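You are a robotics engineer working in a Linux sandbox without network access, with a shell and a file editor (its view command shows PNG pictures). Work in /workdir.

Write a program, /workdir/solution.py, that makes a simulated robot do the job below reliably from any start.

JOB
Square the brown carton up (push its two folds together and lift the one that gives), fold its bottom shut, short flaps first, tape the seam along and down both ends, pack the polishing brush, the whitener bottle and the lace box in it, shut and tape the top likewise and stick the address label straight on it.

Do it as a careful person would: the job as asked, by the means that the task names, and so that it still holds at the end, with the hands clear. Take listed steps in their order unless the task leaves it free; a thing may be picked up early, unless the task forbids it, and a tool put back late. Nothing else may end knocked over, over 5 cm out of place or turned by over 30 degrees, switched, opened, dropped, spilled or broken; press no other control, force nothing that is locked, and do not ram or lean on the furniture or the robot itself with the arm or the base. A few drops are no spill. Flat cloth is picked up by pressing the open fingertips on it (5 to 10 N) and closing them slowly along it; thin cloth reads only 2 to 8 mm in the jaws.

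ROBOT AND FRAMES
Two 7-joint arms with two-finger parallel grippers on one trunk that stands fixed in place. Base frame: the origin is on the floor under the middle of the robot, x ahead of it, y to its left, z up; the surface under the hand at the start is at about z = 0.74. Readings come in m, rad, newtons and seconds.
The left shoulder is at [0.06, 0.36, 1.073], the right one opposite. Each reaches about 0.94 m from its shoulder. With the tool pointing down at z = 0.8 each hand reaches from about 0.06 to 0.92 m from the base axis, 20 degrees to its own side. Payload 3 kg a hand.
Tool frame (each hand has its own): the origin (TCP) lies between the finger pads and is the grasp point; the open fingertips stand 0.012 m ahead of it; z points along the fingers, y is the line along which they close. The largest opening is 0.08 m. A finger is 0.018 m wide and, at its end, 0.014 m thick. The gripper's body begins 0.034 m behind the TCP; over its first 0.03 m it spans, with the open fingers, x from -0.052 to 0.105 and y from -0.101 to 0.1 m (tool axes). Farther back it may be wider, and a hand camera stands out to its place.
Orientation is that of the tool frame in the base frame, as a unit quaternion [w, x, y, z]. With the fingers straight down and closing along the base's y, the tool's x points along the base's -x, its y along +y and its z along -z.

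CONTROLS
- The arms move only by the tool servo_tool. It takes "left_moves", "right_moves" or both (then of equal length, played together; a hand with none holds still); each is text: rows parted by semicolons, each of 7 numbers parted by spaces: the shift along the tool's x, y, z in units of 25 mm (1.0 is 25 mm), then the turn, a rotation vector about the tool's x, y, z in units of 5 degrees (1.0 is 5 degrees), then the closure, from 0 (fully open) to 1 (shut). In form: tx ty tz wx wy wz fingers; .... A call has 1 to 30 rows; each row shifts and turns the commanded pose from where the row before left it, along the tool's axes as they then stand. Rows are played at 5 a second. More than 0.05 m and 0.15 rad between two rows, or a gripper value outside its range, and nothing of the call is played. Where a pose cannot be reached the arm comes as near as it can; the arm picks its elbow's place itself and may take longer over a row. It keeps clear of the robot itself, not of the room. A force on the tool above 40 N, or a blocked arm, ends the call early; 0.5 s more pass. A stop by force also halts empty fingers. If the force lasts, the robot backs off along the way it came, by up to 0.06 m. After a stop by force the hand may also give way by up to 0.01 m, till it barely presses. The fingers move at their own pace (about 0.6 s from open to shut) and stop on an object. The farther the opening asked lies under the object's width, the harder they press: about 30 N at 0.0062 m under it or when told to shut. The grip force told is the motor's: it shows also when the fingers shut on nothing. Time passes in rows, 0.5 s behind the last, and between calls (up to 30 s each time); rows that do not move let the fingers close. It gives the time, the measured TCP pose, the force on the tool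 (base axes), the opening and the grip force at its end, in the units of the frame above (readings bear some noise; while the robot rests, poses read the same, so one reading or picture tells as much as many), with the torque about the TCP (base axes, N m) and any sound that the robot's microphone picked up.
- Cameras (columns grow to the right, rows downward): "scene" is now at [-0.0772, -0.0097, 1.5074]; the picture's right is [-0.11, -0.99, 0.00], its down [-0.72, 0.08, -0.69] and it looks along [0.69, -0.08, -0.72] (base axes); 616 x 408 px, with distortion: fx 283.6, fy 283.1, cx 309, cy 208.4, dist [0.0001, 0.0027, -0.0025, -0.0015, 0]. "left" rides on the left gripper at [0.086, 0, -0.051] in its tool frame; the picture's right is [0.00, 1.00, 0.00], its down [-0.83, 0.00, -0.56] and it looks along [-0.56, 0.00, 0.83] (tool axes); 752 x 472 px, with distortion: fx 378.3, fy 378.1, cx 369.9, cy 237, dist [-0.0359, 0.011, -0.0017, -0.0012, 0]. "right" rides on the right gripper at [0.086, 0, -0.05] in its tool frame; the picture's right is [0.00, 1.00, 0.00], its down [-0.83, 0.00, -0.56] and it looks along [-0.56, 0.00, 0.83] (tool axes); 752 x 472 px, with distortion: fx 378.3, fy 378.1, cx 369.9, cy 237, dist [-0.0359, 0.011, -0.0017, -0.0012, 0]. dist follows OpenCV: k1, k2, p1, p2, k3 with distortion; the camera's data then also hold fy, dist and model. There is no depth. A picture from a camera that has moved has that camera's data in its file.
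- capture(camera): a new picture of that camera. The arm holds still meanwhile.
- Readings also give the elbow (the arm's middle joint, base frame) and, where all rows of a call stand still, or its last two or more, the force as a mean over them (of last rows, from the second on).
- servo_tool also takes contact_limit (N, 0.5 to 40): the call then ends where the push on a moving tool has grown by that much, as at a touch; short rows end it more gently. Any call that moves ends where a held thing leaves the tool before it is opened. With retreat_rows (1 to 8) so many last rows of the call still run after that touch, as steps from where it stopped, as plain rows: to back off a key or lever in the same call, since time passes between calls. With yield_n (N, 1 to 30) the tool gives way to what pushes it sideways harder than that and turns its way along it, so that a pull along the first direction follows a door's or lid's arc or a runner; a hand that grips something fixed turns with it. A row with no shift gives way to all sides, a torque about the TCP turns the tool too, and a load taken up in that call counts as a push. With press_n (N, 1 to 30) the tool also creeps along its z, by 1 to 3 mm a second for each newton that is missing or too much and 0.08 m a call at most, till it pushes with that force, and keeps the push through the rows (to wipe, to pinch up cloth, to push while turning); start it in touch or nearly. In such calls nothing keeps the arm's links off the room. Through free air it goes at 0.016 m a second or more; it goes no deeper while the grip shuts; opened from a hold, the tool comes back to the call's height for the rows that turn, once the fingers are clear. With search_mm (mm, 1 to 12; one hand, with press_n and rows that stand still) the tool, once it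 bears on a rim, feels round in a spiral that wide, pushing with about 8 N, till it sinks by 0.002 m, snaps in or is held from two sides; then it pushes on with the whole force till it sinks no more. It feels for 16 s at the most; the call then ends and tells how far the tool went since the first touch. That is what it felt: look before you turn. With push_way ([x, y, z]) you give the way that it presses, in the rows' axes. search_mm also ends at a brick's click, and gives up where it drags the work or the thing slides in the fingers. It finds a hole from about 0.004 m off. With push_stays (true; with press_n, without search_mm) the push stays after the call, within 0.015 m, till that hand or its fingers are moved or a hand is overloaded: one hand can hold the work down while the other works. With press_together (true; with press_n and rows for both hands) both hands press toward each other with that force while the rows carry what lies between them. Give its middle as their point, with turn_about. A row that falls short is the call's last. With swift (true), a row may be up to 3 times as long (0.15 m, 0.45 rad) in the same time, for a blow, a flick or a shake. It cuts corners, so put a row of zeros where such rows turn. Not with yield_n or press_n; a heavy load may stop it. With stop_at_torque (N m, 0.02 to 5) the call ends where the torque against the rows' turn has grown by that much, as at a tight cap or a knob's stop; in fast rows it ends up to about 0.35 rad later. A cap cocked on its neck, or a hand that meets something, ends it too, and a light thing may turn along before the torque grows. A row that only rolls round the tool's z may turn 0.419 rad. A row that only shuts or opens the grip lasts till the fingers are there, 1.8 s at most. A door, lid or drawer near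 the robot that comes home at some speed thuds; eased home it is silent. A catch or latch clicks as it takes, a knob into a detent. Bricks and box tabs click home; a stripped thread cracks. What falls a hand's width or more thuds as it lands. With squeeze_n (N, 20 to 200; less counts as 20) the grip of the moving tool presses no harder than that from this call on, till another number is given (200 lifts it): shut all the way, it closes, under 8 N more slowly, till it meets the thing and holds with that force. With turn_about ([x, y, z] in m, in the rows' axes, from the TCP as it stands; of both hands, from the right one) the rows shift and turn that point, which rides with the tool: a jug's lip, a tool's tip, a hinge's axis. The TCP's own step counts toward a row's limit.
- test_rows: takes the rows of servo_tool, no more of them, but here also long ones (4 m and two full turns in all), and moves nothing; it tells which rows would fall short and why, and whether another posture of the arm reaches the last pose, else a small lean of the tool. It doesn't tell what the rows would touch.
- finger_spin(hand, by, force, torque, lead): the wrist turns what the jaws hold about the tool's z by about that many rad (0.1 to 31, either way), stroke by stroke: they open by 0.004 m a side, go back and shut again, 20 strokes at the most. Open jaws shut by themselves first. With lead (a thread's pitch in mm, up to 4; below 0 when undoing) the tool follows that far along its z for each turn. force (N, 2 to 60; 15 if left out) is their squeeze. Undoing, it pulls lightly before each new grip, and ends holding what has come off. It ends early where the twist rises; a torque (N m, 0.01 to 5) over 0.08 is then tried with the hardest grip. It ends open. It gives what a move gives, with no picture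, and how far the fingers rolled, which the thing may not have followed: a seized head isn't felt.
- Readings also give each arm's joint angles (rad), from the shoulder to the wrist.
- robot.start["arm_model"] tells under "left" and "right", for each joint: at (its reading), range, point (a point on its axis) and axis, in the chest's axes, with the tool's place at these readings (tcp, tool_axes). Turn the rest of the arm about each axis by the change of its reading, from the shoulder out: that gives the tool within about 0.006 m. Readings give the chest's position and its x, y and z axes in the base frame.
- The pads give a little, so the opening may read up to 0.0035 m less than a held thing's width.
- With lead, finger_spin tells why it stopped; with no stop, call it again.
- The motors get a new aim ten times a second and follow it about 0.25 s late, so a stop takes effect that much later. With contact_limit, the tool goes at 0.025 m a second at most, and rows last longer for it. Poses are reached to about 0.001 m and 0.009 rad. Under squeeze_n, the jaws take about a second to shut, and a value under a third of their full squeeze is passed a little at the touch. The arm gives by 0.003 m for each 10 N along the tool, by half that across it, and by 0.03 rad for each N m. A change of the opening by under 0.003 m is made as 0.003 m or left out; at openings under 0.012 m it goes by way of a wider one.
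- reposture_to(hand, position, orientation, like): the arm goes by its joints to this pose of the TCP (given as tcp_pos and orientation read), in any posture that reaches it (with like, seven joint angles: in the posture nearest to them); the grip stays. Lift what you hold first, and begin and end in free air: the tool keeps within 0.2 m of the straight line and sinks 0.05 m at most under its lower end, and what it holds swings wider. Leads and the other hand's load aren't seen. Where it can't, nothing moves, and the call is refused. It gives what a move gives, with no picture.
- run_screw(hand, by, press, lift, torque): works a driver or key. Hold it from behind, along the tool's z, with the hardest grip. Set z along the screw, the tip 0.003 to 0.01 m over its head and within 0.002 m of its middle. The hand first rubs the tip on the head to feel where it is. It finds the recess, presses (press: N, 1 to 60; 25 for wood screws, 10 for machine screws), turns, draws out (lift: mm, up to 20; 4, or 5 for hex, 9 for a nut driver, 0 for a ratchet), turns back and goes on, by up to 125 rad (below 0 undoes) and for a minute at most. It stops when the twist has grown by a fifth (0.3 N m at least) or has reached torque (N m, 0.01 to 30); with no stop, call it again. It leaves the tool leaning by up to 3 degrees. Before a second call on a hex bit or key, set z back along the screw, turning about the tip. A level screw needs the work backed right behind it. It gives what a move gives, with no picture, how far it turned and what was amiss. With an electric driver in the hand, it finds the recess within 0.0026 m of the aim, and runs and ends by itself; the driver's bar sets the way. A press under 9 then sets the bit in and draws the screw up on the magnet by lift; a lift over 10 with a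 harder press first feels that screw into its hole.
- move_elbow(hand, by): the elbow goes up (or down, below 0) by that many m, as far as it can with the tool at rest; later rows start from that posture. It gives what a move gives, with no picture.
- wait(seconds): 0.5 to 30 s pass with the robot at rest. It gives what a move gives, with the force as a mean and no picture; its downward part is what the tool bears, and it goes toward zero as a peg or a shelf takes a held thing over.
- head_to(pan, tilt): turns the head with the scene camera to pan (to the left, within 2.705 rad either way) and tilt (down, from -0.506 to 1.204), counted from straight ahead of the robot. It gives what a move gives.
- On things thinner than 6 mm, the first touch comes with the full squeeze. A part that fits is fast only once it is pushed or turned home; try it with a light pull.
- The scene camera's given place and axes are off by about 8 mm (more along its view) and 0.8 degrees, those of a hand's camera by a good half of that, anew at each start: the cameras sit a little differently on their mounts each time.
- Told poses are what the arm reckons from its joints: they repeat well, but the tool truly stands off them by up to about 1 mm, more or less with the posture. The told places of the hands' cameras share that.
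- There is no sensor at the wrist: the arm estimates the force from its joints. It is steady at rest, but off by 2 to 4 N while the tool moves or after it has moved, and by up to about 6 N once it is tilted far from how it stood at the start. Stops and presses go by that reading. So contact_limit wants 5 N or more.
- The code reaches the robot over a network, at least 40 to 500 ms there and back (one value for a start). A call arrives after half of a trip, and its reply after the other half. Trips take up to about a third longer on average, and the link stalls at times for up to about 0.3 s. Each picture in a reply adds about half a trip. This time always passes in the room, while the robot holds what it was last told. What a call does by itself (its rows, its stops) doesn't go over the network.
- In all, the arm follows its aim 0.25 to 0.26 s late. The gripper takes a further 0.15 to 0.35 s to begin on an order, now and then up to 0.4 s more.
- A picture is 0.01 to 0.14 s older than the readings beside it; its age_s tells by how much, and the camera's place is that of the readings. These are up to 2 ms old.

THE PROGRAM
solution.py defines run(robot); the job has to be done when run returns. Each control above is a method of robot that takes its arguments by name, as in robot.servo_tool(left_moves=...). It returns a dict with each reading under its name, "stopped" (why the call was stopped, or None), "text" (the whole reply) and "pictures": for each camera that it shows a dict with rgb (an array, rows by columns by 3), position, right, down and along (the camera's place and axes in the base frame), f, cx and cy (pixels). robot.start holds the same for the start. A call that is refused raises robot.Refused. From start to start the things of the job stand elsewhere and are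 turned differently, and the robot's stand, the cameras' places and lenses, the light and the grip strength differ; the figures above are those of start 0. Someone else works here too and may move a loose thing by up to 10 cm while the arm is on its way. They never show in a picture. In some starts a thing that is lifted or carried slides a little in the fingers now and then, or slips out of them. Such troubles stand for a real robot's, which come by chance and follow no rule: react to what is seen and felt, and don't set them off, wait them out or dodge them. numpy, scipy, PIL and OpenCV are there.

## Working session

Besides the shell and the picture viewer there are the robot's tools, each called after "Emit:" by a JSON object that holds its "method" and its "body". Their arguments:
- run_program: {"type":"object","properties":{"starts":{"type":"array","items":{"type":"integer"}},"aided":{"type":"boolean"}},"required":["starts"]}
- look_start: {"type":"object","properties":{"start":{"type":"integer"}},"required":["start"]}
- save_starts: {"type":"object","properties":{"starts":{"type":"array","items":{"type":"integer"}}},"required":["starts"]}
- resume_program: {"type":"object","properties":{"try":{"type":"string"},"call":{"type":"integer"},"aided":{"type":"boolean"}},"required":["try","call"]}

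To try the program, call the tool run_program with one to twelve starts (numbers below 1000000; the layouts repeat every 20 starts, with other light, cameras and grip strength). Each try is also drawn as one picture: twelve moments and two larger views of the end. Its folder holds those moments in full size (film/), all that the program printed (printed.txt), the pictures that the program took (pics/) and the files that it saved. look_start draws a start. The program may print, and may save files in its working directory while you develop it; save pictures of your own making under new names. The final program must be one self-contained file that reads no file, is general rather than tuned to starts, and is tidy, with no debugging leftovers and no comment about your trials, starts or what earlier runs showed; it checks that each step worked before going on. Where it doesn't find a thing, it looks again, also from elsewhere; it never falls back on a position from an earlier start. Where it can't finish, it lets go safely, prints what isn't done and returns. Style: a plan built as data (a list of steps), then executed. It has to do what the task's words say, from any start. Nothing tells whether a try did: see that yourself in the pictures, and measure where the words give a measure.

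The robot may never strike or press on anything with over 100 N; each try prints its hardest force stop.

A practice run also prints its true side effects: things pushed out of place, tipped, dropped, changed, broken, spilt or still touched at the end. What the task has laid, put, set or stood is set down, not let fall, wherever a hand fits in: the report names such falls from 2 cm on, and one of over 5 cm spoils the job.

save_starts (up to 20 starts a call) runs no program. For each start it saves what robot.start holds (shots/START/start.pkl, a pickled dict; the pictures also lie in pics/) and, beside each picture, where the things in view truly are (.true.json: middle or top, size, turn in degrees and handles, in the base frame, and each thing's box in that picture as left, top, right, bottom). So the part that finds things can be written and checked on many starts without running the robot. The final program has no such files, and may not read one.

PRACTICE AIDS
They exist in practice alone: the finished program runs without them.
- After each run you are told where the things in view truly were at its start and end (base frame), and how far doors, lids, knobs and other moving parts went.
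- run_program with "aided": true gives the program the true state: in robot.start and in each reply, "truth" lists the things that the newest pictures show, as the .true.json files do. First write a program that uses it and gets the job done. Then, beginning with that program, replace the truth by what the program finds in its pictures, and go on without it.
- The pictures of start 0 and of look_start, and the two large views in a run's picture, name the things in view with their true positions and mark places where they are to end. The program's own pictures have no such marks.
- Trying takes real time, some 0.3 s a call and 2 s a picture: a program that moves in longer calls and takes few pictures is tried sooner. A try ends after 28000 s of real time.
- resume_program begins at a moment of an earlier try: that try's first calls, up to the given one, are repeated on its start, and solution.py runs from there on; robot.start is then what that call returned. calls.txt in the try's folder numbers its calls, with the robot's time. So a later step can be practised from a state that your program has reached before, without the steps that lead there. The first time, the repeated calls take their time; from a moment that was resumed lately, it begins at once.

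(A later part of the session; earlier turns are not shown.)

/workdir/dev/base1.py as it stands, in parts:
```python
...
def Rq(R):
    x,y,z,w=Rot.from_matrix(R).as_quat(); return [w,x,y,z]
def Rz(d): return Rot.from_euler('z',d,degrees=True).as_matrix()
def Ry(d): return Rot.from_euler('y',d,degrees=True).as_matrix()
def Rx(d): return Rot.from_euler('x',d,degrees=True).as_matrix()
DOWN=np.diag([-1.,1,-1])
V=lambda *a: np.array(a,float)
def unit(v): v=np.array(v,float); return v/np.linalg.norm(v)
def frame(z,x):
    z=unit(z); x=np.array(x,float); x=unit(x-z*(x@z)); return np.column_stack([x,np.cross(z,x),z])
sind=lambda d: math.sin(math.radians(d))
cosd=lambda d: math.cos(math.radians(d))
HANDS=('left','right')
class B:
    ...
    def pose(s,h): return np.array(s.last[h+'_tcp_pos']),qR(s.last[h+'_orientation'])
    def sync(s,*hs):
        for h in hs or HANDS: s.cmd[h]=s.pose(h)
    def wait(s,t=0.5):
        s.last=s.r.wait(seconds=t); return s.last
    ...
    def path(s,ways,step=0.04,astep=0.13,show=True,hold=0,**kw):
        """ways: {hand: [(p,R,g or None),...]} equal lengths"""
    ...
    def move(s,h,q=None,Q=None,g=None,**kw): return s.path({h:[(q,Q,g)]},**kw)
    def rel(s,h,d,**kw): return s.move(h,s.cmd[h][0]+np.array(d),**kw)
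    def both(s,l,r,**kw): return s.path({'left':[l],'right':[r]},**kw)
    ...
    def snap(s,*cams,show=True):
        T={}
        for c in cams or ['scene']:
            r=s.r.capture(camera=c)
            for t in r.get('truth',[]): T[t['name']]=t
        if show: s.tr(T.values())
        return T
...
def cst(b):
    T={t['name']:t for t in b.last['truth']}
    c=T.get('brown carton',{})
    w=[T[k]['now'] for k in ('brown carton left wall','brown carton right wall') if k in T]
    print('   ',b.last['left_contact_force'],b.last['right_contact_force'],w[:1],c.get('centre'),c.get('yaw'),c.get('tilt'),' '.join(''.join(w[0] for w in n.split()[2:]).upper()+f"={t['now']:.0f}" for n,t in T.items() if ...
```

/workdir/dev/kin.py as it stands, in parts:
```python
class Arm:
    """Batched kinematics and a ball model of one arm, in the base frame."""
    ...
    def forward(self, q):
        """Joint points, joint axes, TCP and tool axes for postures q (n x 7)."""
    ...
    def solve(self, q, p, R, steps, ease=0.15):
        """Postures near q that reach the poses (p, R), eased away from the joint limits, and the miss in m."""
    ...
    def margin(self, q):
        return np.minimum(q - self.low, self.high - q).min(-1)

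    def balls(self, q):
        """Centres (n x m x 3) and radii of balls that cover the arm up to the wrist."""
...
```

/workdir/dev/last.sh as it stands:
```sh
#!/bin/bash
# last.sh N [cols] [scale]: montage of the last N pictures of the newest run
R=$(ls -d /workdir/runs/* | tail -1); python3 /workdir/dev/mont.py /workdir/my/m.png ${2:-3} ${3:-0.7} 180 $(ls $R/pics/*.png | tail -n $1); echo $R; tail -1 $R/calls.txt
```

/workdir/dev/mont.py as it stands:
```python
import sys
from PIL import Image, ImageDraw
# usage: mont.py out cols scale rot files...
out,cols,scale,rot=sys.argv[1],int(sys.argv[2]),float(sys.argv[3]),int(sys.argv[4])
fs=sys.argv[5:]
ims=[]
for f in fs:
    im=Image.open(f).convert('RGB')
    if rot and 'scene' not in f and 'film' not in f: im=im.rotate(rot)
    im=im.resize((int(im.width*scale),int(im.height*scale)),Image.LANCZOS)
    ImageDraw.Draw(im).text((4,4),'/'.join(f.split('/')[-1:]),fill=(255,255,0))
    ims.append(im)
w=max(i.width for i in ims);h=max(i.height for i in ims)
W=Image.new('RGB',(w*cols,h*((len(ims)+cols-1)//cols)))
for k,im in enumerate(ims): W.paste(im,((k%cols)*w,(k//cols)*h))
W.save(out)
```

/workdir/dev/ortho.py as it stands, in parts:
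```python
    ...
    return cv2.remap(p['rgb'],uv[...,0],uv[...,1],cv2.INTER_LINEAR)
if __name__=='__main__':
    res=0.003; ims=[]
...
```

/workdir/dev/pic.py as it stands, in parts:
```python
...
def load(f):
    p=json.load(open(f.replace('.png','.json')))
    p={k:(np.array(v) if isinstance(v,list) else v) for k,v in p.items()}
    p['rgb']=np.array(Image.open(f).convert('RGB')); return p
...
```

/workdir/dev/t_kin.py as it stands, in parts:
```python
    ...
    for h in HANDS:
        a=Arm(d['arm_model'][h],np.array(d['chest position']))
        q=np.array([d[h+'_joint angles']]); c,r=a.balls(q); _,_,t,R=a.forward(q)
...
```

Emit:
{"method": "resume_program", "body": {"try": "018_start1", "call": 56, "aided": true}}

```text
start 1: the program ran to its end; ended at 152 s after 11 calls; force stops 0; side effects: wj carton back bottom is still touched; wj carton front bottom is still touched; wj gun is still touched; picture: runs/020_start1/film.png
truly, at the start (base frame, m): brown carton middle [0.48, -0.065, 0.742], turned -90.0 degrees; polishing brush middle [0.415, 0.125, 0.759], turned 0.0 degrees; brown carton inside top [0.435, -0.065, 0.828], turned -90.0 degrees; whitener bottle middle [0.387, 0.207, 0.775], turned 10.0 degrees; lace box middle [0.353, 0.321, 0.755], turned 67.0 degrees; address label middle [0.59, 0.18, 0.815], turned -90.0 degrees; brown carton back top flap middle [0.574, -0.235, 0.752], turned to 0.0 degrees (shut 90.0, open 0.0); steel rod middle [0.505, 0.452, 0.762], turned 0.0 degrees; brown carton back wall middle [0.48, -0.235, 0.752], turned to 178.0 degrees (shut 90.0, open 0.0); steel rod middle [0.505, 0.486, 0.762], turned 0.0 degrees; label feeder middle [0.616, 0.18, 0.777], turned -90.0 degrees; steel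 rod middle [0.505, 0.52, 0.762], turned 0.0 degrees; brown carton back bottom flap middle [0.386, -0.235, 0.752], turned to 0.0 degrees (shut 90.0, open 0.0); brown carton front top flap middle [0.574, -0.065, 0.742], turned to 0.0 degrees (shut 90.0, open 0.0); steel rod middle [0.505, 0.554, 0.762], turned 0.0 degrees; brown carton left top flap middle [0.57, -0.03, 0.749], turned to 0.0 degrees (shut 90.0, open 0.0)
truly, at the end (base frame, m): brown carton middle [0.407, -0.179, 0.876], turned -45.0 degrees; polishing brush middle [0.415, 0.125, 0.759], turned 0.0 degrees; brown carton inside top [0.468, -0.117, 0.921], turned -45.0 degrees; whitener bottle middle [0.387, 0.207, 0.775], turned 10.0 degrees; lace box middle [0.353, 0.321, 0.755], turned 67.0 degrees; brown carton left bottom flap middle [0.413, -0.065, 0.917], turned to 98.2 degrees (shut 90.0, open 0.0); red tape gun middle [0.503, -0.487, 0.869], turned 10.0 degrees; brown carton front bottom flap middle [0.438, -0.148, 0.928], turned to 88.8 degrees (shut 90.0, open 0.0); brown carton left wall middle [0.384, -0.034, 0.876], turned to 87.7 degrees (shut 90.0, open 0.0); brown carton back bottom flap middle [0.504, -0.09, 0.928], turned to 88.7 degrees (shut 90.0, open 0.0); brown carton back wall middle [0.534, -0.06, 0.876], turned to 92.3 degrees (shut 90.0, open 0.0); brown carton right bottom flap middle [0.528, -0.174, 0.917], turned to 98.7 degrees (shut 90.0, open 0.0); brown carton left top flap middle [0.383, -0.033, 0.787], turned to -1.3 degrees (shut 90.0, open 0.0); brown carton front top flap middle [0.407, -0.179, 0.783], turned to 0.3 degrees (shut 90.0, open 0.0); brown carton right wall middle [0.557, -0.205, 0.876], turned to 87.7 degrees (shut 90.0, open 0.0); brown carton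 right top flap middle [0.557, -0.205, 0.787], turned to 0.3 degrees (shut 90.0, open 0.0)
truly, parts that move: brown carton back top flap turns from 90 (shut) to 0 (open) degrees: 0 at the start, 0 to 0 on the way, 0 at the end; brown carton back wall turns from 90 (shut) to 0 (open) degrees: 178 at the start, 92.3 to 178 on the way, 92.3 at the end; brown carton back bottom flap turns from 90 (shut) to 0 (open) degrees: 0 at the start, 0 to 88.8 on the way, 88.7 at the end; brown carton front top flap turns from 90 (shut) to 0 (open) degrees: 0 at the start, 0 to 1 on the way, 0.3 at the end; brown carton left top flap turns from 90 (shut) to 0 (open) degrees: 0 at the start, -1.3 to 0 on the way, -1.3 at the end; brown carton left bottom flap turns from 90 (shut) to 0 (open) degrees: 98.3 at the start, 98.2 to 98.3 on the way, 98.2 at the end; brown carton front bottom flap turns from 90 (shut) to 0 (open) degrees: 86.3 at the start, 86.3 to 88.8 on the way, 88.8 at the end; brown carton left wall turns from 90 (shut) to 0 (open) degrees: 87.7 at the start, 87.7 to 87.7 on the way, 87.7 at the end
  l t 135.3 [ 0.4184 -0.0683  0.9447] err [ 0.2  0.1 -1.1] 0.2 F [2.1, -1.7, 9.6] gap 0.0568 
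    [2.1, -1.7, 9.6] [-2.0, 0.7, 0.4] [87.7] [0.407, -0.179, 0.876] -45.0 90 LBF=98 FBF=88 BBF=88 RBF=99 LTF=-1 
['brown carton', 'polishing brush', 'brown carton inside', 'whitener bottle', 'lace box', 'brown carton left bottom flap', 'brown carton front bottom flap', 'brown carton left wall', 'brown carton back bottom flap', 'brown carton back wall', 'brown carton right bottom flap', 'brown carton left top flap', 'brown carton front top flap', 'brown carton right wall', 'brown carton right top flap', 'red tape gun']
  r t 140.1 [ 0.4611 -0.5123  0.7692] err [ 1.4 -1.2  0.2] 0.2 F [-1.9, 1.1, 1.4] gap 0.0519 
  r t 143.6 [ 0.4607 -0.5121  0.7694] err [ 1.  -1.   0.4] 0.2 F [-2.6, 0.8, 2.0] gap 0.022 
[-1.9, 1.2, 1.8] [0.29, -0.26, 0.19] 41.2
   G {'name': 'red tape gun', 'centre': [0.504, -0.486, 0.769], 'yaw': 10.0, 'tilt': 0, 'foot_top_z': [0.74, 0.798], 'handles': [[0.415, -0.52, 0.769]]}
  r t 148.5 [ 0.4599 -0.5119  0.8694] err [ 0.2 -0.8  0.4] 0.4 F [-1.8, 0.6, -4.8] gap 0.022 
[-1.5, 0.5, -4.7] [-0.14, 0.08, 0.02]
   G {'name': 'red tape gun', 'centre': [0.503, -0.487, 0.869], 'yaw': 10.0, 'tilt': 0, 'foot_top_z': [0.84, 0.898], 'handles': [[0.414, -0.52, 0.869]]}
```

```bash
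cd /workdir && sh dev/last.sh 4 2 0.8
```

```text
/workdir/runs/020_start1
67 151.6 s capture
```

View /workdir/my/m.png

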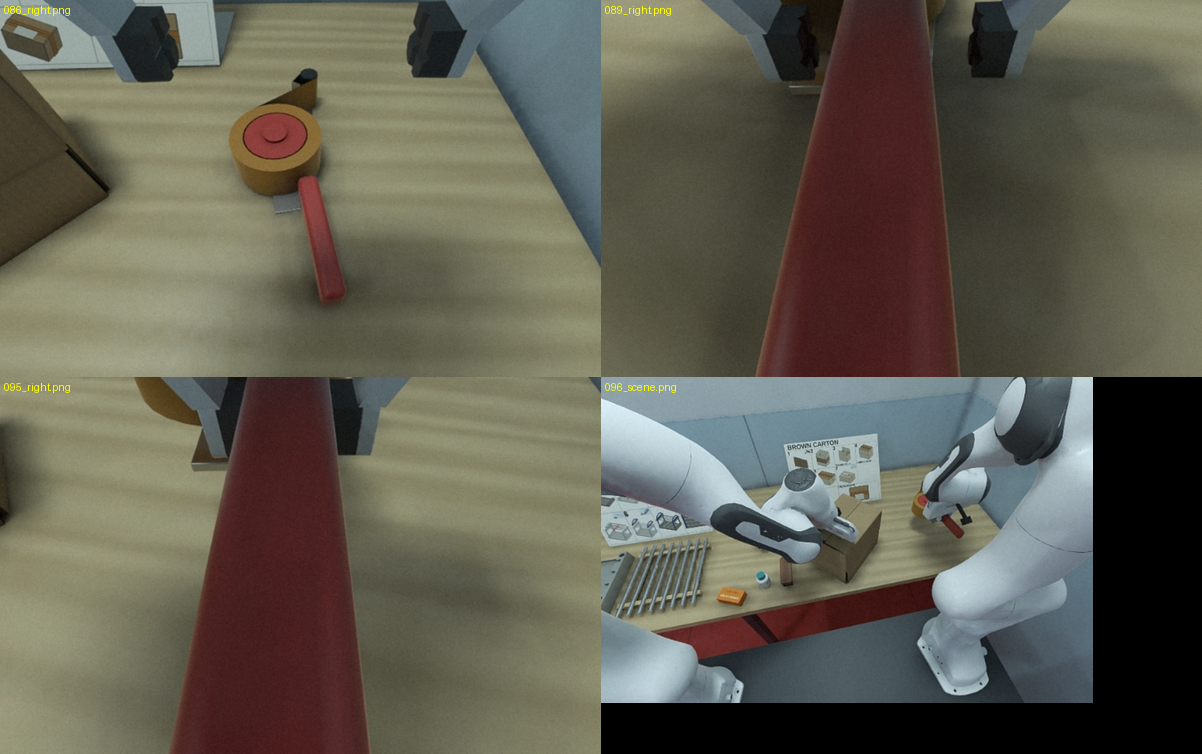

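```bash
cd /workdir
cat > dev/t1.py <<'E'
import pickle,sys,time
exec(open('/workdir/dev/base1.py').read()); exec(open('/workdir/dev/kin.py').read())
S=pickle.load(open('/workdir/shots/1/start.pkl','rb'))
A={h:Arm(S['arm_model'][h],np.array(S['chest position'])) for h in HANDS}
rng=np.random.default_rng(0)
def follow(arm,poses,n=60):
    q=rng.uniform(arm.low,arm.high,(n,7)); q[:,0]*=0.5; q[:,1]*=0.7
    q,e=arm.solve(q,*poses[0],25)
    worst=e.copy(); mar=arm.margin(q); Q=[q]; low=np.full(n,9.)
    for p,R in poses[1:]:
        q2,e=arm.solve(q,p,R,4); worst=np.maximum(worst,e+0.02*np.maximum(0,np.abs(q2-q).max(1)-0.6)); q=q2; mar=np.minimum(mar,arm.margin(q)); Q.append(q)
        c,r=arm.balls(q); low=np.minimum(low,(c[:,5:,2]-r[5:]).min(1))
    ok=(worst<0.002)&(low>0.84)
    sc=np.where(ok,mar,-1); k=sc.argmax()
    return sc[k],np.array(Q)[:,k]
def gunpose(roller,t,beta,tau=0,flip=False,gx0=-0.048):
    u=V(0,0,1); gx=-(u*cosd(beta)-t*sind(beta)); gy=-t*cosd(beta)-u*sind(beta); G=np.column_stack([gx,gy,np.cross(gx,gy)])
    return roller+G@V(gx0-0.142,0.0325,0),G@Ry(-tau)@(Rz(180) if flip else np.eye(3))@DOWN
def tapepath(c,yaw,top,b0=20,b1=-60,**k):
    t=V(cosd(yaw),sind(yaw),0); c=V(c[0],c[1],top); L=0.135
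    W=[(-L,-0.06,b0),(-L,0,b0),(-L+.01,0.012,b0/2),(-0.07,0.012,0),(0,0.012,-15),(0.06,0.012,-30),(L-.01,0.012,-45),(L,0,b1),(L,-0.06,b1)]
    return [gunpose(c+t*a+V(0,0,z),t,be,**k) for a,z,be in W]
if __name__=='__main__':
  for tau,flip in ((0,False),(0,True),(30,False),(-25,False)):
    print('tau',tau,'flip',flip)
    for c in ((0.38,-0.15),(0.38,-0.3),(0.47,-0.12),(0.5,-0.28),(0.65,-0.15),(0.65,-0.3)):
        print(c,' '.join('%3d'%(100*min(follow(A['right'],tapepath(c,yaw,top,tau=tau,flip=flip))[0] for top in (0.93,0.85))) if True else '' for yaw in range(45,290,15)).replace('-100','  .'))
E
python3 -c "print(' '*13+' '.join('%3d'%y for y in range(45,290,15)))"; time python3 dev/t1.py
```

```text
              45  60  75  90 105 120 135 150 165 180 195 210 225 240 255 270 285
tau 0 flip False
(0.38, -0.15)   .   .   .   .   .   .   .   .   .   .   .   .  25  53  70  60  51
(0.38, -0.3)   .   .   .   .   .   .   .   .   .   .   6  32  56  66  61  56  54
(0.47, -0.12)   2   .   .   .   .   .   .   .   .   .   .  17  47  31   .   .   .
(0.5, -0.28)   .   .   .   .   .   .   .   .   .   .  22  52  55  48  46  33  30
(0.65, -0.15)   .   .  12   .   .   .   .  13  13   .   .   .   .   .   .   .   .
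(0.65, -0.3)  22  13   .   .   .   .   4   4   4   .   .   .   .   .   .   .   .
tau 0 flip True
(0.38, -0.15)   .   .   .   .   .   .   .   .   .   .   .   .  22  38  40  36  24
(0.38, -0.3)   .   .   .   .   .   .   .   .   .   .   7  32  39  33  30  20   0
(0.47, -0.12)   .   .   .   .   .   .   .   .   .   .   .  10  28  25   .   .   .
(0.5, -0.28)   .   .   .   .   .   .   .   .   .   .  13  24  25  24  27   0   .
(0.65, -0.15)   .   .   .   .   .   .   .   .   1   .   .   .   .   .   .   .   .
(0.65, -0.3)   .   .   .   .   .   .   .   .   2   .   .   .   .   .   .   .   .
tau 30 flip False
(0.38, -0.15)   .   .   .   .   .   .   .   .   .   .   .   .   7  36  63  87  79
(0.38, -0.3)   .   .   .   .   .   .   .   .   .   .   .  18  42  64  79  83  80
(0.47, -0.12)   .   .   .  12  27  30  28  10   .   .   .   .   .   .   .   .   .
(0.5, -0.28)   .   .  12  22  23  20   .   .   .   .   2  27  51  42  68  60   .
(0.65, -0.15)   .   .   .  27  50  23   0   .   .   .   .   .   .   .   .   .   .
(0.65, -0.3)   .  18  27  50  19   1   .   .   .   .   .   .   .   .   .   .   .
tau -25 flip False
(0.38, -0.15)   7   .   .   .   .   .   .   .   .   .   .  13  36  60  52  37  24
(0.38, -0.3)   .   .   .   .   .   .   .   .   .   .  15  38  57  48  37  30  29
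(0.47, -0.12)  15   .   .   4  13  10   8   .   .   .  13  36  53  42  32  18   .
(0.5, -0.28)   .   .   2   8   8   4   .   .   .  15  38  60  52  37  17   .   .
(0.65, -0.15)   .  36  41  24  12  10  40  38  30   .   .   .   .   .   .   .   .
(0.65, -0.3)  25  32  25  12   7  35  29  20  32   .   .   .   .   .   .   .   .
real	0m32.698s
user	0m32.317s
sys	0m0.135s
```

```bash
cd /workdir && cat > dev/t2.py <<'E'
exec(open('/workdir/dev/t1.py').read().split("if __name__")[0])
P=tapepath((0.47,-0.1195),135,0.9305,b0=15,b1=-55)
for i in range(len(P)):
    s,Q=follow(A['right'],[P[i]],200); print(i,P[i][0].round(3),round(s,2),Q[0].round(2))
for n in (4,6,9):
    s,Q=follow(A['right'],P[:n],300); print(n,s); 
print(Q.round(2)); print(A['right'].low,A['right'].high)
E
python3 dev/t2.py
```

```text
0 [ 0.622 -0.272  1.046] 0.68 [ 1.63 -1.03 -1.55  2.36  1.97  0.36  0.28]
1 [ 0.622 -0.272  1.106] 0.69 [-1.58  0.97  1.75  2.35  1.97  0.3   0.41]
2 [ 0.599 -0.248  1.127] 0.67 [ 1.55 -1.04 -1.31  2.37  2.17  0.21  0.09]
3 [ 0.542 -0.192  1.132] 0.46 [-1.77  0.78  2.04  2.55  2.4   0.42 -0.02]
4 [ 0.457 -0.107  1.134] 0.18 [-0.02 -0.63  0.54  2.8   2.68  0.84  0.39]
5 [ 0.38  -0.03   1.123] -1.0 [-1.23  1.45  1.81  2.86 -2.86  0.85 -2.04]
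6 [0.303 0.048 1.1  ] 0.18 [ 1.17 -0.45 -0.05  2.8  -2.68  0.84 -1.13]
7 [0.278 0.073 1.066] 0.29 [ 0.28 -0.54  1.    2.74 -2.57  0.75 -0.92]
8 [0.278 0.073 1.006] 0.3 [-0.07 -0.65  1.45  2.74 -2.52  0.82 -0.69]
4 0.4697390918807125
6 -1.0
9 -1.0
[[-1.49  0.36  1.46  2.44  2.07  0.9   0.6 ]
 [-1.83  0.35  1.84  2.43  2.04  0.82  0.74]
 [-1.89  0.51  1.99  2.47  2.09  0.65  0.53]
 [-1.92  0.63  2.17  2.58  2.34  0.54  0.17]
 [-1.97  0.66  2.46  2.72  2.81  0.56 -0.38]
 [-2.15  0.57  2.86  2.81  2.86  0.68 -0.6 ]
 [-1.92  0.48  2.86  2.84  2.86  0.84 -1.06]
 [-0.74  1.25  1.52  2.86  2.86  0.98 -2.28]
 [-0.67  1.65  1.31  2.86  2.86  1.41 -2.53]]
[-2.8623 -1.7279 -2.8623  0.1047 -2.8623 -0.576  -3.6477] [2.8623 1.7279 2.8623 3.0369 2.8623 3.1241 2.0769]
```

```bash
cd /workdir
cat > dev/t2.py <<'E'
exec(open('/workdir/dev/t1.py').read().split("if __name__")[0])
P=tapepath((0.42,-0.19),255,0.9305,b0=15,b1=-55)
s,Q=follow(A['right'],P,300); print(s); print(Q.round(2))
for p,q in zip(P,Q): print(p[0].round(3),A['right'].forward(q[None])[0][0,[3,4]].round(2).tolist())
E
python3 dev/t2.py; cat dev/base1.py - > solution.py <<'E'
def run(robot):
    b=B(robot)
    b.snap(show=False)
    c0=V(0.5125,-0.1525,0); c=V(0.42,-0.19,0); F=Rz(-15.5); zh=0.923; psi=20
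    st={h:b.cmd[h] for h in HANDS}
    b.path({h:[(c0+(c-c0)*k+Rz(-16*k)@(st[h][0]-c0)+V(0,0,z),Rz(-16*k)@st[h][1],1) for k,z in ((0,.008),(.5,.008),(1,.008),(1,0))] for h in HANDS},show=False); cst(b)
    b.both((None,None,0.5),(None,None,0.5),hold=3,show=False)
    b.both(*[(b.cmd[h][0]+V(0,0,0.07),) for h in HANDS],show=False)
    def P(h,d,z):
        s=1 if h=='left' else -1
        R=frame([0,0,-1],[-cosd(psi),s*sind(psi),0]); e=V(sind(psi),s*cosd(psi),0)
        return c+F@(V(0,s*(0.12-d),zh+z+0.012)+e*0.047),F@R,0
    def go(W,**kw): b.path({h:[P(h,*w) for w in W] for h in HANDS},show=False,**kw)
    go([(-0.025,0.125),(-0.025,0.065)])
    go([(-0.01,0.065),(0.015,0.055),(0.03,0.04),(0.04,0.02),(0.042,0.0),(0.042,-0.038)],step=0.01)
    go([(0.023,-0.038)],step=0.004); b.wait(3); cst(b)
    go([(0.042,-0.038),(0.042,0.02),(0.03,0.11)]); cst(b)
    def Q(h,d,z):
        s=1 if h=='left' else -1; lean=0 if h=='left' else 30
        R=frame([-s*sind(lean),0,-cosd(lean)],[s,0,0])
        return c+F@(V(s*(0.085-d),0,0.927+z)-R@V(0,0,0.012)),F@R,1
    def go2(W,**kw): b.path({h:[Q(h,*w) for w in W] for h in HANDS},show=False,**kw); cst(b)
    b.both((c+F@V(0.1,0.15,1.08),F@frame([0,0,-1],[0,1,0])),(c+F@V(-0.11,-0.1,1.08),F@DOWN),show=False)
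    go2([(-0.03,0.12),(-0.03,0.07)])
    for w in [[(-0.01,0.07),(0.005,0.066)],[(0.02,0.06),(0.035,0.045),(0.042,0.02),(0.042,0.004)]]:
        go2(w,step=0.008)
        if max(np.linalg.norm(b.last[h+'_contact_force']) for h in HANDS)>15: return
    b.wait(3)
    go2([(0.035,0.04),(0.0,0.08),(-0.02,0.12)])
    b.move('right',V(0.38,-0.5,1.08),DOWN,0,show=False)
    RG=Rz(10); p=V(0.504,-0.486,0.769)+RG@V(-0.048,-0.017,0)
    b.path({'right':[(p+V(0,0,0.06),RG@DOWN,0.35),(p,)]},show=False)
    b.move('right',g=1,hold=4,show=False); b.rel('right',[0,0,0.3],show=False)
    b.move('left',V(0.35,0.15,1.15),DOWN,0,show=False)
    b.snap(); print(b.last['right_joint angles'])
E
```

```text
0.6553155466748675
[[-0.07  0.93  0.73  1.37  0.65  2.05  1.28]
 [-0.07  0.84  0.72  1.36  0.74  2.11  1.34]
 [-0.14  0.73  0.71  1.45  0.76  2.15  1.18]
 [-0.28  0.57  0.69  1.65  0.72  2.24  0.91]
 [-0.5   0.39  0.68  1.84  0.58  2.37  0.44]
 [-0.66  0.31  0.65  1.94  0.35  2.45 -0.06]
 [-0.81  0.3   0.61  1.99  0.07  2.47 -0.57]
 [-0.84  0.35  0.58  2.01 -0.04  2.41 -0.8 ]
 [-0.79  0.45  0.52  2.03 -0.07  2.29 -0.78]]
[0.476 0.018 1.046] [[0.35, -0.33, 1.21], [0.66, -0.11, 1.09]]
[0.476 0.018 1.106] [[0.34, -0.32, 1.24], [0.66, -0.11, 1.15]]
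[ 0.467 -0.014  1.127] [[0.32, -0.34, 1.27], [0.65, -0.14, 1.17]]
[ 0.447 -0.091  1.132] [[0.29, -0.37, 1.3], [0.63, -0.21, 1.19]]
[ 0.415 -0.207  1.134] [[0.24, -0.4, 1.34], [0.6, -0.32, 1.2]]
[ 0.387 -0.313  1.123] [[0.22, -0.42, 1.35], [0.58, -0.4, 1.2]]
[ 0.359 -0.418  1.1  ] [[0.2, -0.44, 1.36], [0.55, -0.49, 1.19]]
[ 0.35  -0.453  1.066] [[0.21, -0.46, 1.35], [0.55, -0.52, 1.15]]
[ 0.35  -0.453  1.006] [[0.23, -0.47, 1.33], [0.55, -0.52, 1.09]]
```

Emit:
{"method": "resume_program", "body": {"try": "011_start1", "call": 35, "aided": true}}

```text
start 1: the program ran to its end; ended at 136 s after 20 calls; force stops 0; side effects: wj gun is still touched; picture: runs/021_start1/film.png
truly, at the start (base frame, m): brown carton middle [0.48, -0.065, 0.742], turned -90.0 degrees; polishing brush middle [0.415, 0.125, 0.759], turned 0.0 degrees; brown carton inside top [0.435, -0.065, 0.828], turned -90.0 degrees; whitener bottle middle [0.387, 0.207, 0.775], turned 10.0 degrees; lace box middle [0.353, 0.321, 0.755], turned 67.0 degrees; address label middle [0.59, 0.18, 0.815], turned -90.0 degrees; brown carton back top flap middle [0.574, -0.235, 0.752], turned to 0.0 degrees (shut 90.0, open 0.0); steel rod middle [0.505, 0.452, 0.762], turned 0.0 degrees; brown carton back wall middle [0.48, -0.235, 0.752], turned to 178.0 degrees (shut 90.0, open 0.0); steel rod middle [0.505, 0.486, 0.762], turned 0.0 degrees; label feeder middle [0.616, 0.18, 0.777], turned -90.0 degrees; steel rod middle [0.505, 0.52, 0.762], turned 0.0 degrees; brown carton back bottom flap middle [0.386, -0.235, 0.752], turned to 0.0 degrees (shut 90.0, open 0.0); brown carton front top flap middle [0.574, -0.065, 0.742], turned to 0.0 degrees (shut 90.0, open 0.0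); steel rod middle [0.505, 0.554, 0.762], turned 0.0 degrees; brown carton left top flap middle [0.57, -0.03, 0.749], turned to 0.0 degrees (shut 90.0, open 0.0)
truly, at the end (base frame, m): brown carton middle [0.301, -0.117, 0.876], turned -127.0 degrees; polishing brush middle [0.415, 0.125, 0.759], turned 0.0 degrees; whitener bottle middle [0.387, 0.207, 0.775], turned 10.0 degrees; lace box middle [0.353, 0.321, 0.755], turned 67.0 degrees; address label middle [0.59, 0.18, 0.815], turned -90.0 degrees; red tape gun middle [0.504, -0.486, 1.07], turned 10.0 degrees; brown carton front bottom flap middle [0.32, -0.131, 0.963], turned to 33.2 degrees (shut 90.0, open 0.0); brown carton left bottom flap middle [0.42, -0.104, 0.92], turned to 93.4 degrees (shut 90.0, open 0.0); brown carton left wall middle [0.445, -0.069, 0.876], turned to 91.8 degrees (shut 90.0, open 0.0); brown carton back bottom flap middle [0.464, -0.231, 0.962], turned to -35.9 degrees (shut 90.0, open 0.0); brown carton right bottom flap middle [0.324, -0.229, 0.92], turned to 94.2 degrees (shut 90.0, open 0.0); brown carton back wall middle [0.444, -0.216, 0.876], turned to 88.2 degrees (shut 90.0, open 0.0); brown carton right wall middle [0.3, -0.265, 0.876], turned to 91.8 degrees (shut 90.0, open 0.0); brown carton front top flap middle [0.305, -0.12, 0.783], turned to 7.3 degrees (shut 90.0, open 0.0); brown carton right top flap middle [0.3, -0.264, 0.786], turned to 0.3 degrees (shut 90.0, open 0.0); brown carton back top flap middle [0.448, -0.219, 0.783], turned to -6.5 degrees (shut 90.0, open 0.0)
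truly, parts that move: brown carton back top flap turns from 90 (shut) to 0 (open) degrees: 0 at the start, -18.2 to 0.8 on the way, -6.5 at the end; brown carton back wall turns from 90 (shut) to 0 (open) degrees: 178 at the start, 87.9 to 178 on the way, 88.2 at the end; brown carton back bottom flap turns from 90 (shut) to 0 (open) degrees: 0 at the start, -66.2 to 0 on the way, -35.9 at the end; brown carton front top flap turns from 90 (shut) to 0 (open) degrees: 0 at the start, 0 to 18.5 on the way, 7.3 at the end; brown carton left top flap turns from 90 (shut) to 0 (open) degrees: 0 at the start, -1.3 to 1.4 on the way, 1.4 at the end; brown carton left bottom flap turns from 90 (shut) to 0 (open) degrees: 0.1 at the start, 0.1 to 158.2 on the way, 93.4 at the end; brown carton right bottom flap turns from 90 (shut) to 0 (open) degrees: 0.3 at the start, -0 to 159.6 on the way, 94.2 at the end; brown carton left wall turns from 90 (shut) to 0 (open) degrees: 89.4 at the start, 87.3 to 92.1 on the way, 91.8 at the end
.2, -5.4, -0.6] [0.1, 5.5, 0.5] [87.3] [0.337, -0.163, 0.876] -106.0 90 RBF=160 LBF=158 LTF=-1 
    [-0.4, 0.2, 0.3] [-0.7, 0.6, 0.3] [87.7] [0.337, -0.163, 0.876] -106.0 90 LBF=104 RBF=104 LTF=-1 
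  l t 103.8 [ 0.5537 -0.0866  1.0777] err [ 22.9 134.1  68.7] 81.0 F [0.4, -1.2, 0.1] gap 0.002 stopped in row 3 (right hand): the arm was blocked (upper arm on something outside); the c
  r t 103.8 [ 0.2888 -0.2497  1.0771] err [-14.6 -92.   69.7] 27.6 F [-1.0, 1.5, 0.6] gap 0.0 stopped in row 3 (right hand): the arm was blocked (upper arm on something outside); the c
   !! [[-0.12, 0.646, 1.134, 1.534, -0.59, 1.342, -0.927], [0.253, -1.065, 0.188, 2.882, 0.147, 1.286, 0.578]]
    [0.4, -1.2, 0.1] [-1.0, 1.5, 0.6] [87.7] [0.337, -0.163, 0.876] -106.0 90 RBF=104 LBF=104 LTF=-1 stopped in row 3 (right hand): the arm was blocked (upper arm on something outsi
  l t 106.4 [ 0.5479 -0.1048  1.0671] err [ 50.8 106.6  62.1] 68.4 F [0.4, -0.5, -0.1] gap 0.0 stopped in row 5 (right hand): the arm was blocked (upper arm on something outside); the c
  r t 106.4 [ 0.3067 -0.2326  1.0644] err [-30.4 -65.6  61. ] 23.4 F [-2.2, 1.4, 0.8] gap 0.0 stopped in row 5 (right hand): the arm was blocked (upper arm on something outside); the c
   !! [[-0.079, 0.691, 1.136, 1.511, -0.632, 1.342, -1.107], [0.253, -1.004, 0.262, 2.896, 0.154, 1.15, 0.625]]
    [0.4, -0.5, -0.1] [-2.2, 1.4, 0.8] [87.7] [0.337, -0.163, 0.876] -106.0 90 RBF=104 LBF=104 LTF=-1 stopped in row 5 (right hand): the arm was blocked (upper arm on something outsi
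    [-1.2, -0.8, 11.4] [6.2, -2.0, 8.5] [92.1] [0.294, -0.106, 0.873] -128.0 90 BBF=-65 FBF=61 RBF=94 LBF=94 BTF=-18 FTF=18 
  l t 120.4 [ 0.5181 -0.2186  1.0573] err [-3.1 -0.5 -1.7] 0.3 F [-0.3, 0.7, -0.6] gap 0.0 stopped in row 5 (right hand): the arm was blocked (upper arm on something outside); the c
  r t 120.4 [ 0.3255 -0.1545  1.0509] err [12.5  5.8 -6.5] 0.6 F [-0.6, -0.2, -0.7] gap 0.0 stopped in row 5 (right hand): the arm was blocked (upper arm on something outside); the c
   !! [[0.29, 0.958, 1.143, 1.105, -0.843, 1.529, -2.178], [0.255, -0.956, 0.648, 2.936, 0.108, 0.764, 0.949]]
    [-0.3, 0.7, -0.6] [-0.6, -0.2, -0.7] [91.8] [0.301, -0.117, 0.876] -127.0 90 FBF=33 BBF=-36 RBF=94 LBF=93 FTF=7 BTF=-6 stopped in row 5 (right hand): the arm was blocked (upper arm on something outsi
   SHORT: ['left hand out of reach, approached as far as the arm can: row 16 (row 16: joint 2, 7 at its end (1 is at the shoulder); short by 0.005 m and 0.052 rad)']
```

```bash
cd /workdir && cp solution.py dev/exp021.py && cat > solution.py <<'E'
def run(robot):
    for pan in (-2.6,-1.5,1.5,2.6):
        robot.head_to(pan=pan,tilt=0.55)
        robot.capture(camera='scene')
E
```

```text
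(no output)
```

Emit:
{"method": "run_program", "body": {"starts": [1], "aided": true}}

```text
start 1: the program ran to its end; ended at 14 s after 8 calls; force stops 0; side effects: none; picture: runs/022_start1/film.png
truly, at the start (base frame, m): brown carton middle [0.48, -0.065, 0.742], turned -90.0 degrees; polishing brush middle [0.415, 0.125, 0.759], turned 0.0 degrees; brown carton inside top [0.435, -0.065, 0.828], turned -90.0 degrees; whitener bottle middle [0.387, 0.207, 0.775], turned 10.0 degrees; lace box middle [0.353, 0.321, 0.755], turned 67.0 degrees; address label middle [0.59, 0.18, 0.815], turned -90.0 degrees; brown carton back top flap middle [0.574, -0.235, 0.752], turned to 0.0 degrees (shut 90.0, open 0.0); steel rod middle [0.505, 0.452, 0.762], turned 0.0 degrees; brown carton back wall middle [0.48, -0.235, 0.752], turned to 178.0 degrees (shut 90.0, open 0.0); steel rod middle [0.505, 0.486, 0.762], turned 0.0 degrees; label feeder middle [0.616, 0.18, 0.777], turned -90.0 degrees; steel rod middle [0.505, 0.52, 0.762], turned 0.0 degrees; brown carton back bottom flap middle [0.386, -0.235, 0.752], turned to 0.0 degrees (shut 90.0, open 0.0); brown carton front top flap middle [0.574, -0.065, 0.742], turned to 0.0 degrees (shut 90.0, open 0.0); steel rod middle [0.505, 0.554, 0.762], turned 0.0 degrees; brown carton left top flap middle [0.57, -0.03, 0.749], turned to 0.0 degrees (shut 90.0, open 0.0)
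truly, at the end (base frame, m): brown carton middle [0.48, -0.065, 0.742], turned -90.0 degrees; polishing brush middle [0.415, 0.125, 0.759], turned 0.0 degrees; address label middle [0.59, 0.18, 0.815], turned -90.0 degrees; brown carton back top flap middle [0.574, -0.235, 0.752], turned to 0.0 degrees (shut 90.0, open 0.0); steel rod middle [0.505, 0.452, 0.762], turned 0.0 degrees; brown carton back wall middle [0.48, -0.235, 0.752], turned to 178.0 degrees (shut 90.0, open 0.0); steel rod middle [0.505, 0.486, 0.762], turned 0.0 degrees; label feeder middle [0.616, 0.18, 0.777], turned -90.0 degrees; steel rod middle [0.505, 0.52, 0.762], turned 0.0 degrees; brown carton front top flap middle [0.574, -0.065, 0.742], turned to 0.0 degrees (shut 90.0, open 0.0); steel rod middle [0.505, 0.554, 0.762], turned 0.0 degrees; brown carton left top flap middle [0.57, -0.03, 0.749], turned to 0.0 degrees (shut 90.0, open 0.0); brown carton left wall middle [0.48, -0.03, 0.749], turned to 2.0 degrees (shut 90.0, open 0.0); leaflet middle [0.849, -0.15, 0.873], turned -90.0 degrees; steel rod middle [0.505, 0.588, 0.762], turned 0.0 degrees; rod rest middle [0.505, 0.57, 0.751], turned -90.0 degrees
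truly, parts that move: brown carton back top flap turns from 90 (shut) to 0 (open) degrees: 0 at the start, 0 to 0 on the way, 0 at the end; brown carton back wall turns from 90 (shut) to 0 (open) degrees: 178 at the start, 178 to 178 on the way, 178 at the end; brown carton back bottom flap turns from 90 (shut) to 0 (open) degrees: 0 at the start, 0 to 0 on the way, 0 at the end; brown carton front top flap turns from 90 (shut) to 0 (open) degrees: 0 at the start, 0 to 0 on the way, 0 at the end; brown carton left top flap turns from 90 (shut) to 0 (open) degrees: 0 at the start, 0 to 0 on the way, 0 at the end; brown carton left wall turns from 90 (shut) to 0 (open) degrees: 2 at the start, 2 to 2 on the way, 2 at the end
```

```bash
cd /workdir && ls runs/022_start1/pics; python3 dev/mont.py my/m.png 2 1 0 $(ls runs/022_start1/pics/*scene.png | tail -4) $(ls runs/021_start1/film/*.png | sed -n '6,7p')
```

```text
000_left.json
000_left.png
000_right.json
000_right.png
000_scene.json
000_scene.png
002_scene.json
002_scene.png
004_scene.json
004_scene.png
006_scene.json
006_scene.png
008_scene.json
008_scene.png
```

View /workdir/my/m.png

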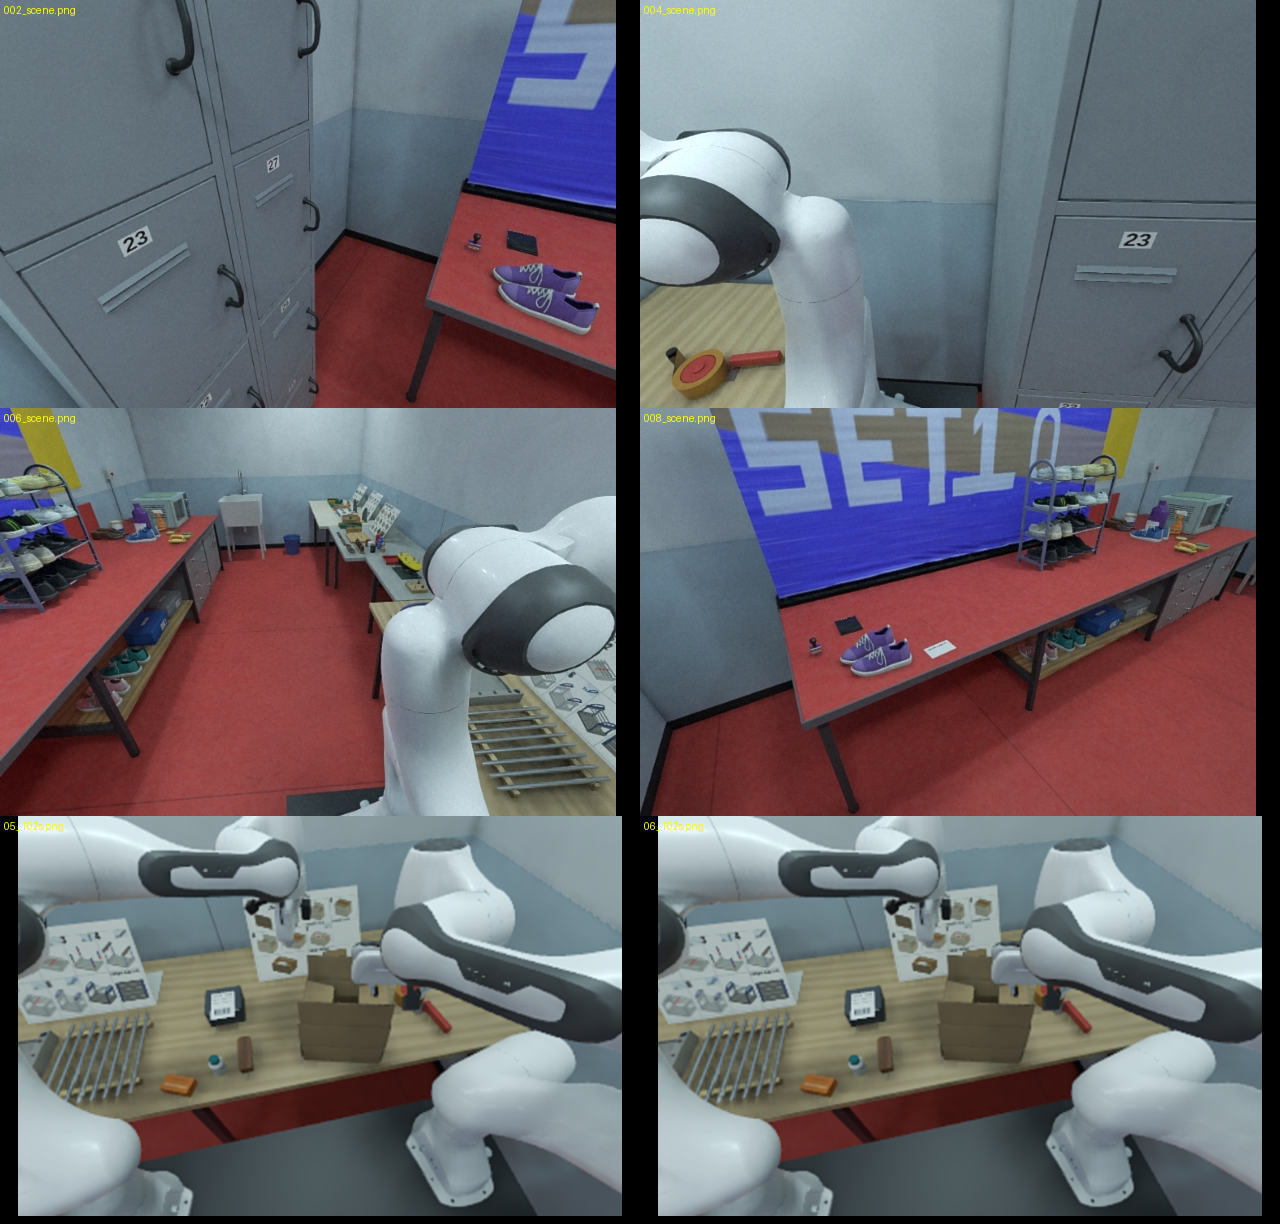

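```bash
cd /workdir
cat dev/base1.py dev/kin.py - > solution.py <<'E'
def run(robot):
    import pickle
    b=B(robot); S=robot.start
    A={h:Arm(S['arm_model'][h],np.array(S['chest position'])) for h in HANDS}
    rng=np.random.default_rng(1); log=[]
    robot.head_to(pan=0,tilt=0.5)
    for h,s in (('right',-1),('left',1)):
      arm=A[h]
      for trial in range(5):
        p=V(rng.uniform(.4,.55),s*rng.uniform(0.15,0.4),rng.uniform(1.1,1.2)); R=Rz(rng.uniform(-70,70))@Rx(rng.uniform(-40,40))@Ry(rng.uniform(-30,30))@DOWN
        q=np.array(b.last[h+'_joint angles'])[None].copy(); q[0,2]=rng.uniform(-1,1); q[0,0]=-0.7*q[0,2]
        q,e=arm.solve(q,p,R,30,ease=0)
        t0=b.last['time_s']; q0=b.last[h+'_joint angles']
        try: b.last=robot.reposture_to(hand=h,position=list(p),orientation=Rq(R),like=list(q[0]))
        except robot.Refused as x: print('REF',x); continue
        b.cmd[h]=(p,R)
        print(h,'dt %.1f'%(b.last['time_s']-t0),'dq %.2f'%np.abs(q[0]-q0).max(),'got-like',(np.array(b.last[h+'_joint angles'])-q[0]).round(2),((b.pose(h)[0]-p)*1000).round(1))
        seq=[(b.last[h+'_joint angles'],p,R)]
        d=unit(rng.normal(size=3)*V(1,1,0.2))*0.05; w=Rot.from_rotvec(unit(rng.normal(size=3))*0.2).as_matrix()
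        for k in range(4):
            sg=1 if k<3 else -3
            p=p+d*sg; R=np.linalg.matrix_power(w,sg)@R
            try: b.move(h,p,R,show=False)
            except SystemExit: break
            seq.append((b.last[h+'_joint angles'],p,R))
        b.move(h,hold=10,show=False); seq.append((b.last[h+'_joint angles'],*b.cmd[h]))
        log.append((h,seq))
      b.last=robot.reposture_to(hand=h,position=list(S[h+'_tcp_pos']),orientation=S[h+'_orientation'],like=S[h+'_joint angles']); b.sync()
    print(b.last['text'][-400:])
    pickle.dump(log,open('log.pkl','wb'))
E
```

```text
(no output)
```

Emit:
{"method": "run_program", "body": {"starts": [1], "aided": true}}

```text
start 1: the program ran to its end; ended at 133 s after 61 calls; force stops 0; side effects: none; picture: runs/023_start1/film.png
truly, at the start (base frame, m): brown carton middle [0.48, -0.065, 0.742], turned -90.0 degrees; polishing brush middle [0.415, 0.125, 0.759], turned 0.0 degrees; brown carton inside top [0.435, -0.065, 0.828], turned -90.0 degrees; whitener bottle middle [0.387, 0.207, 0.775], turned 10.0 degrees; lace box middle [0.353, 0.321, 0.755], turned 67.0 degrees; address label middle [0.59, 0.18, 0.815], turned -90.0 degrees; brown carton back top flap middle [0.574, -0.235, 0.752], turned to 0.0 degrees (shut 90.0, open 0.0); steel rod middle [0.505, 0.452, 0.762], turned 0.0 degrees; brown carton back wall middle [0.48, -0.235, 0.752], turned to 178.0 degrees (shut 90.0, open 0.0); steel rod middle [0.505, 0.486, 0.762], turned 0.0 degrees; label feeder middle [0.616, 0.18, 0.777], turned -90.0 degrees; steel rod middle [0.505, 0.52, 0.762], turned 0.0 degrees; brown carton back bottom flap middle [0.386, -0.235, 0.752], turned to 0.0 degrees (shut 90.0, open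 0.0); brown carton front top flap middle [0.574, -0.065, 0.742], turned to 0.0 degrees (shut 90.0, open 0.0); steel rod middle [0.505, 0.554, 0.762], turned 0.0 degrees; brown carton left top flap middle [0.57, -0.03, 0.749], turned to 0.0 degrees (shut 90.0, open 0.0)
truly, at the end (base frame, m): brown carton middle [0.48, -0.065, 0.742], turned -90.0 degrees; polishing brush middle [0.415, 0.125, 0.759], turned 0.0 degrees; brown carton inside top [0.435, -0.065, 0.828], turned -90.0 degrees; whitener bottle middle [0.387, 0.207, 0.775], turned 10.0 degrees; lace box middle [0.353, 0.321, 0.755], turned 67.0 degrees; address label middle [0.59, 0.18, 0.815], turned -90.0 degrees; brown carton back top flap middle [0.574, -0.235, 0.752], turned to 0.0 degrees (shut 90.0, open 0.0); steel rod middle [0.505, 0.452, 0.762], turned 0.0 degrees; brown carton back wall middle [0.48, -0.235, 0.752], turned to 178.0 degrees (shut 90.0, open 0.0); steel rod middle [0.505, 0.486, 0.762], turned 0.0 degrees; label feeder middle [0.616, 0.18, 0.777], turned -90.0 degrees; steel rod middle [0.505, 0.52, 0.762], turned 0.0 degrees; brown carton back bottom flap middle [0.386, -0.235, 0.752], turned to 0.0 degrees (shut 90.0, open 0.0); brown carton front top flap middle [0.574, -0.065, 0.742], turned to 0.0 degrees (shut 90.0, open 0.0); steel rod middle [0.505, 0.554, 0.762], turned 0.0 degrees; brown carton left top flap middle [0.57, -0.03, 0.749], turned to 0.0 degrees (shut 90.0, open 0.0)
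truly, parts that move: brown carton back top flap turns from 90 (shut) to 0 (open) degrees: 0 at the start, 0 to 0 on the way, 0 at the end; brown carton back wall turns from 90 (shut) to 0 (open) degrees: 178 at the start, 178 to 178 on the way, 178 at the end; brown carton back bottom flap turns from 90 (shut) to 0 (open) degrees: 0 at the start, 0 to 0 on the way, 0 at the end; brown carton front top flap turns from 90 (shut) to 0 (open) degrees: 0 at the start, 0 to 0 on the way, 0 at the end; brown carton left top flap turns from 90 (shut) to 0 (open) degrees: 0 at the start, 0 to 0 on the way, 0 at the end; brown carton left wall turns from 90 (shut) to 0 (open) degrees: 2 at the start, 2 to 2 on the way, 2 at the end; brown carton left bottom flap turns from 90 (shut) to 0 (open) degrees: 0 at the start, 0 to 0 on the way, 0 at the end; brown carton front bottom flap turns from 90 (shut) to 0 (open) degrees: 0 at the start, 0 to 0 on the way, 0 at the end
right dt 4.8 dq 1.55 got-like [-0.01 -0.    0.    0.    0.    0.   -0.  ] [-0.4 -0.3  0.2]
right dt 4.5 dq 2.48 got-like [ 0.   -0.   -0.01  0.    0.   -0.   -0.  ] [-0.4 -0.3  0.3]
right dt 4.2 dq 2.21 got-like [-0.01  0.    0.01  0.    0.01 -0.   -0.01] [0.1 0.5 0. ]
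right dt 2.7 dq 0.95 got-like [-0.01 -0.    0.01 -0.    0.01 -0.   -0.  ] [0.3 0.2 0.6]
right dt 2.5 dq 0.97 got-like [-0.01 -0.    0.   -0.    0.01  0.01  0.  ] [ 0.1  0.1 -0.2]
   SHORT: ["right hand out of reach, approached as far as the arm can: row 2 (row 2: the arm would meet the robot's body; short by 0.019 m and 0.07 rad)"]
left dt 2.7 dq 1.18 got-like [ 0.03  0.   -0.03  0.   -0.01  0.    0.01] [-0.1 -0.2 -0.3]
   SHORT: ['left hand out of reach, approached as far as the arm can: row 1 (row 1: the arm would meet the other arm; short by 0.022 m and 0.087 rad)']
left dt 3.5 dq 1.78 got-like [ 0.01  0.   -0.01 -0.   -0.01  0.    0.01] [ 0.2 -0.1  0.5]
left dt 1.9 dq 0.54 got-like [ 0.01  0.   -0.01  0.   -0.01 -0.01  0.01] [ 0.   0.2 -0.5]
left dt 2.4 dq 0.88 got-like [ 0.    0.   -0.   -0.   -0.01  0.    0.01] [ 0.3  0.1 -0.1]
left dt 2.7 dq 1.11 got-like [-0.01 -0.    0.01  0.    0.   -0.    0.  ] [-0.1 -0.2  0.1]
, 1.0, 0.002]
right_contact_force: [-1.1, 0.2, -0.1]
right_torque: [0.0, -0.1, -0.03]
right_finger_gap: 0.0801
right_grasp_force: 0.1
right_joint angles: [0.147, -0.113, 0.145, 2.185, 0.023, 1.066, 0.279]
right_elbow: [0.1029, -0.3419, 1.396]
chest position: [0.0002, 0.0001, 1.0729]
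chest axes: [[1.0, 0.0001, -0.0001], [-0.0001, 1.0, -0.0001], [0.0001, 0.0001, 1.0]]
head pan, tilt: [-0.002, 0.499]
```

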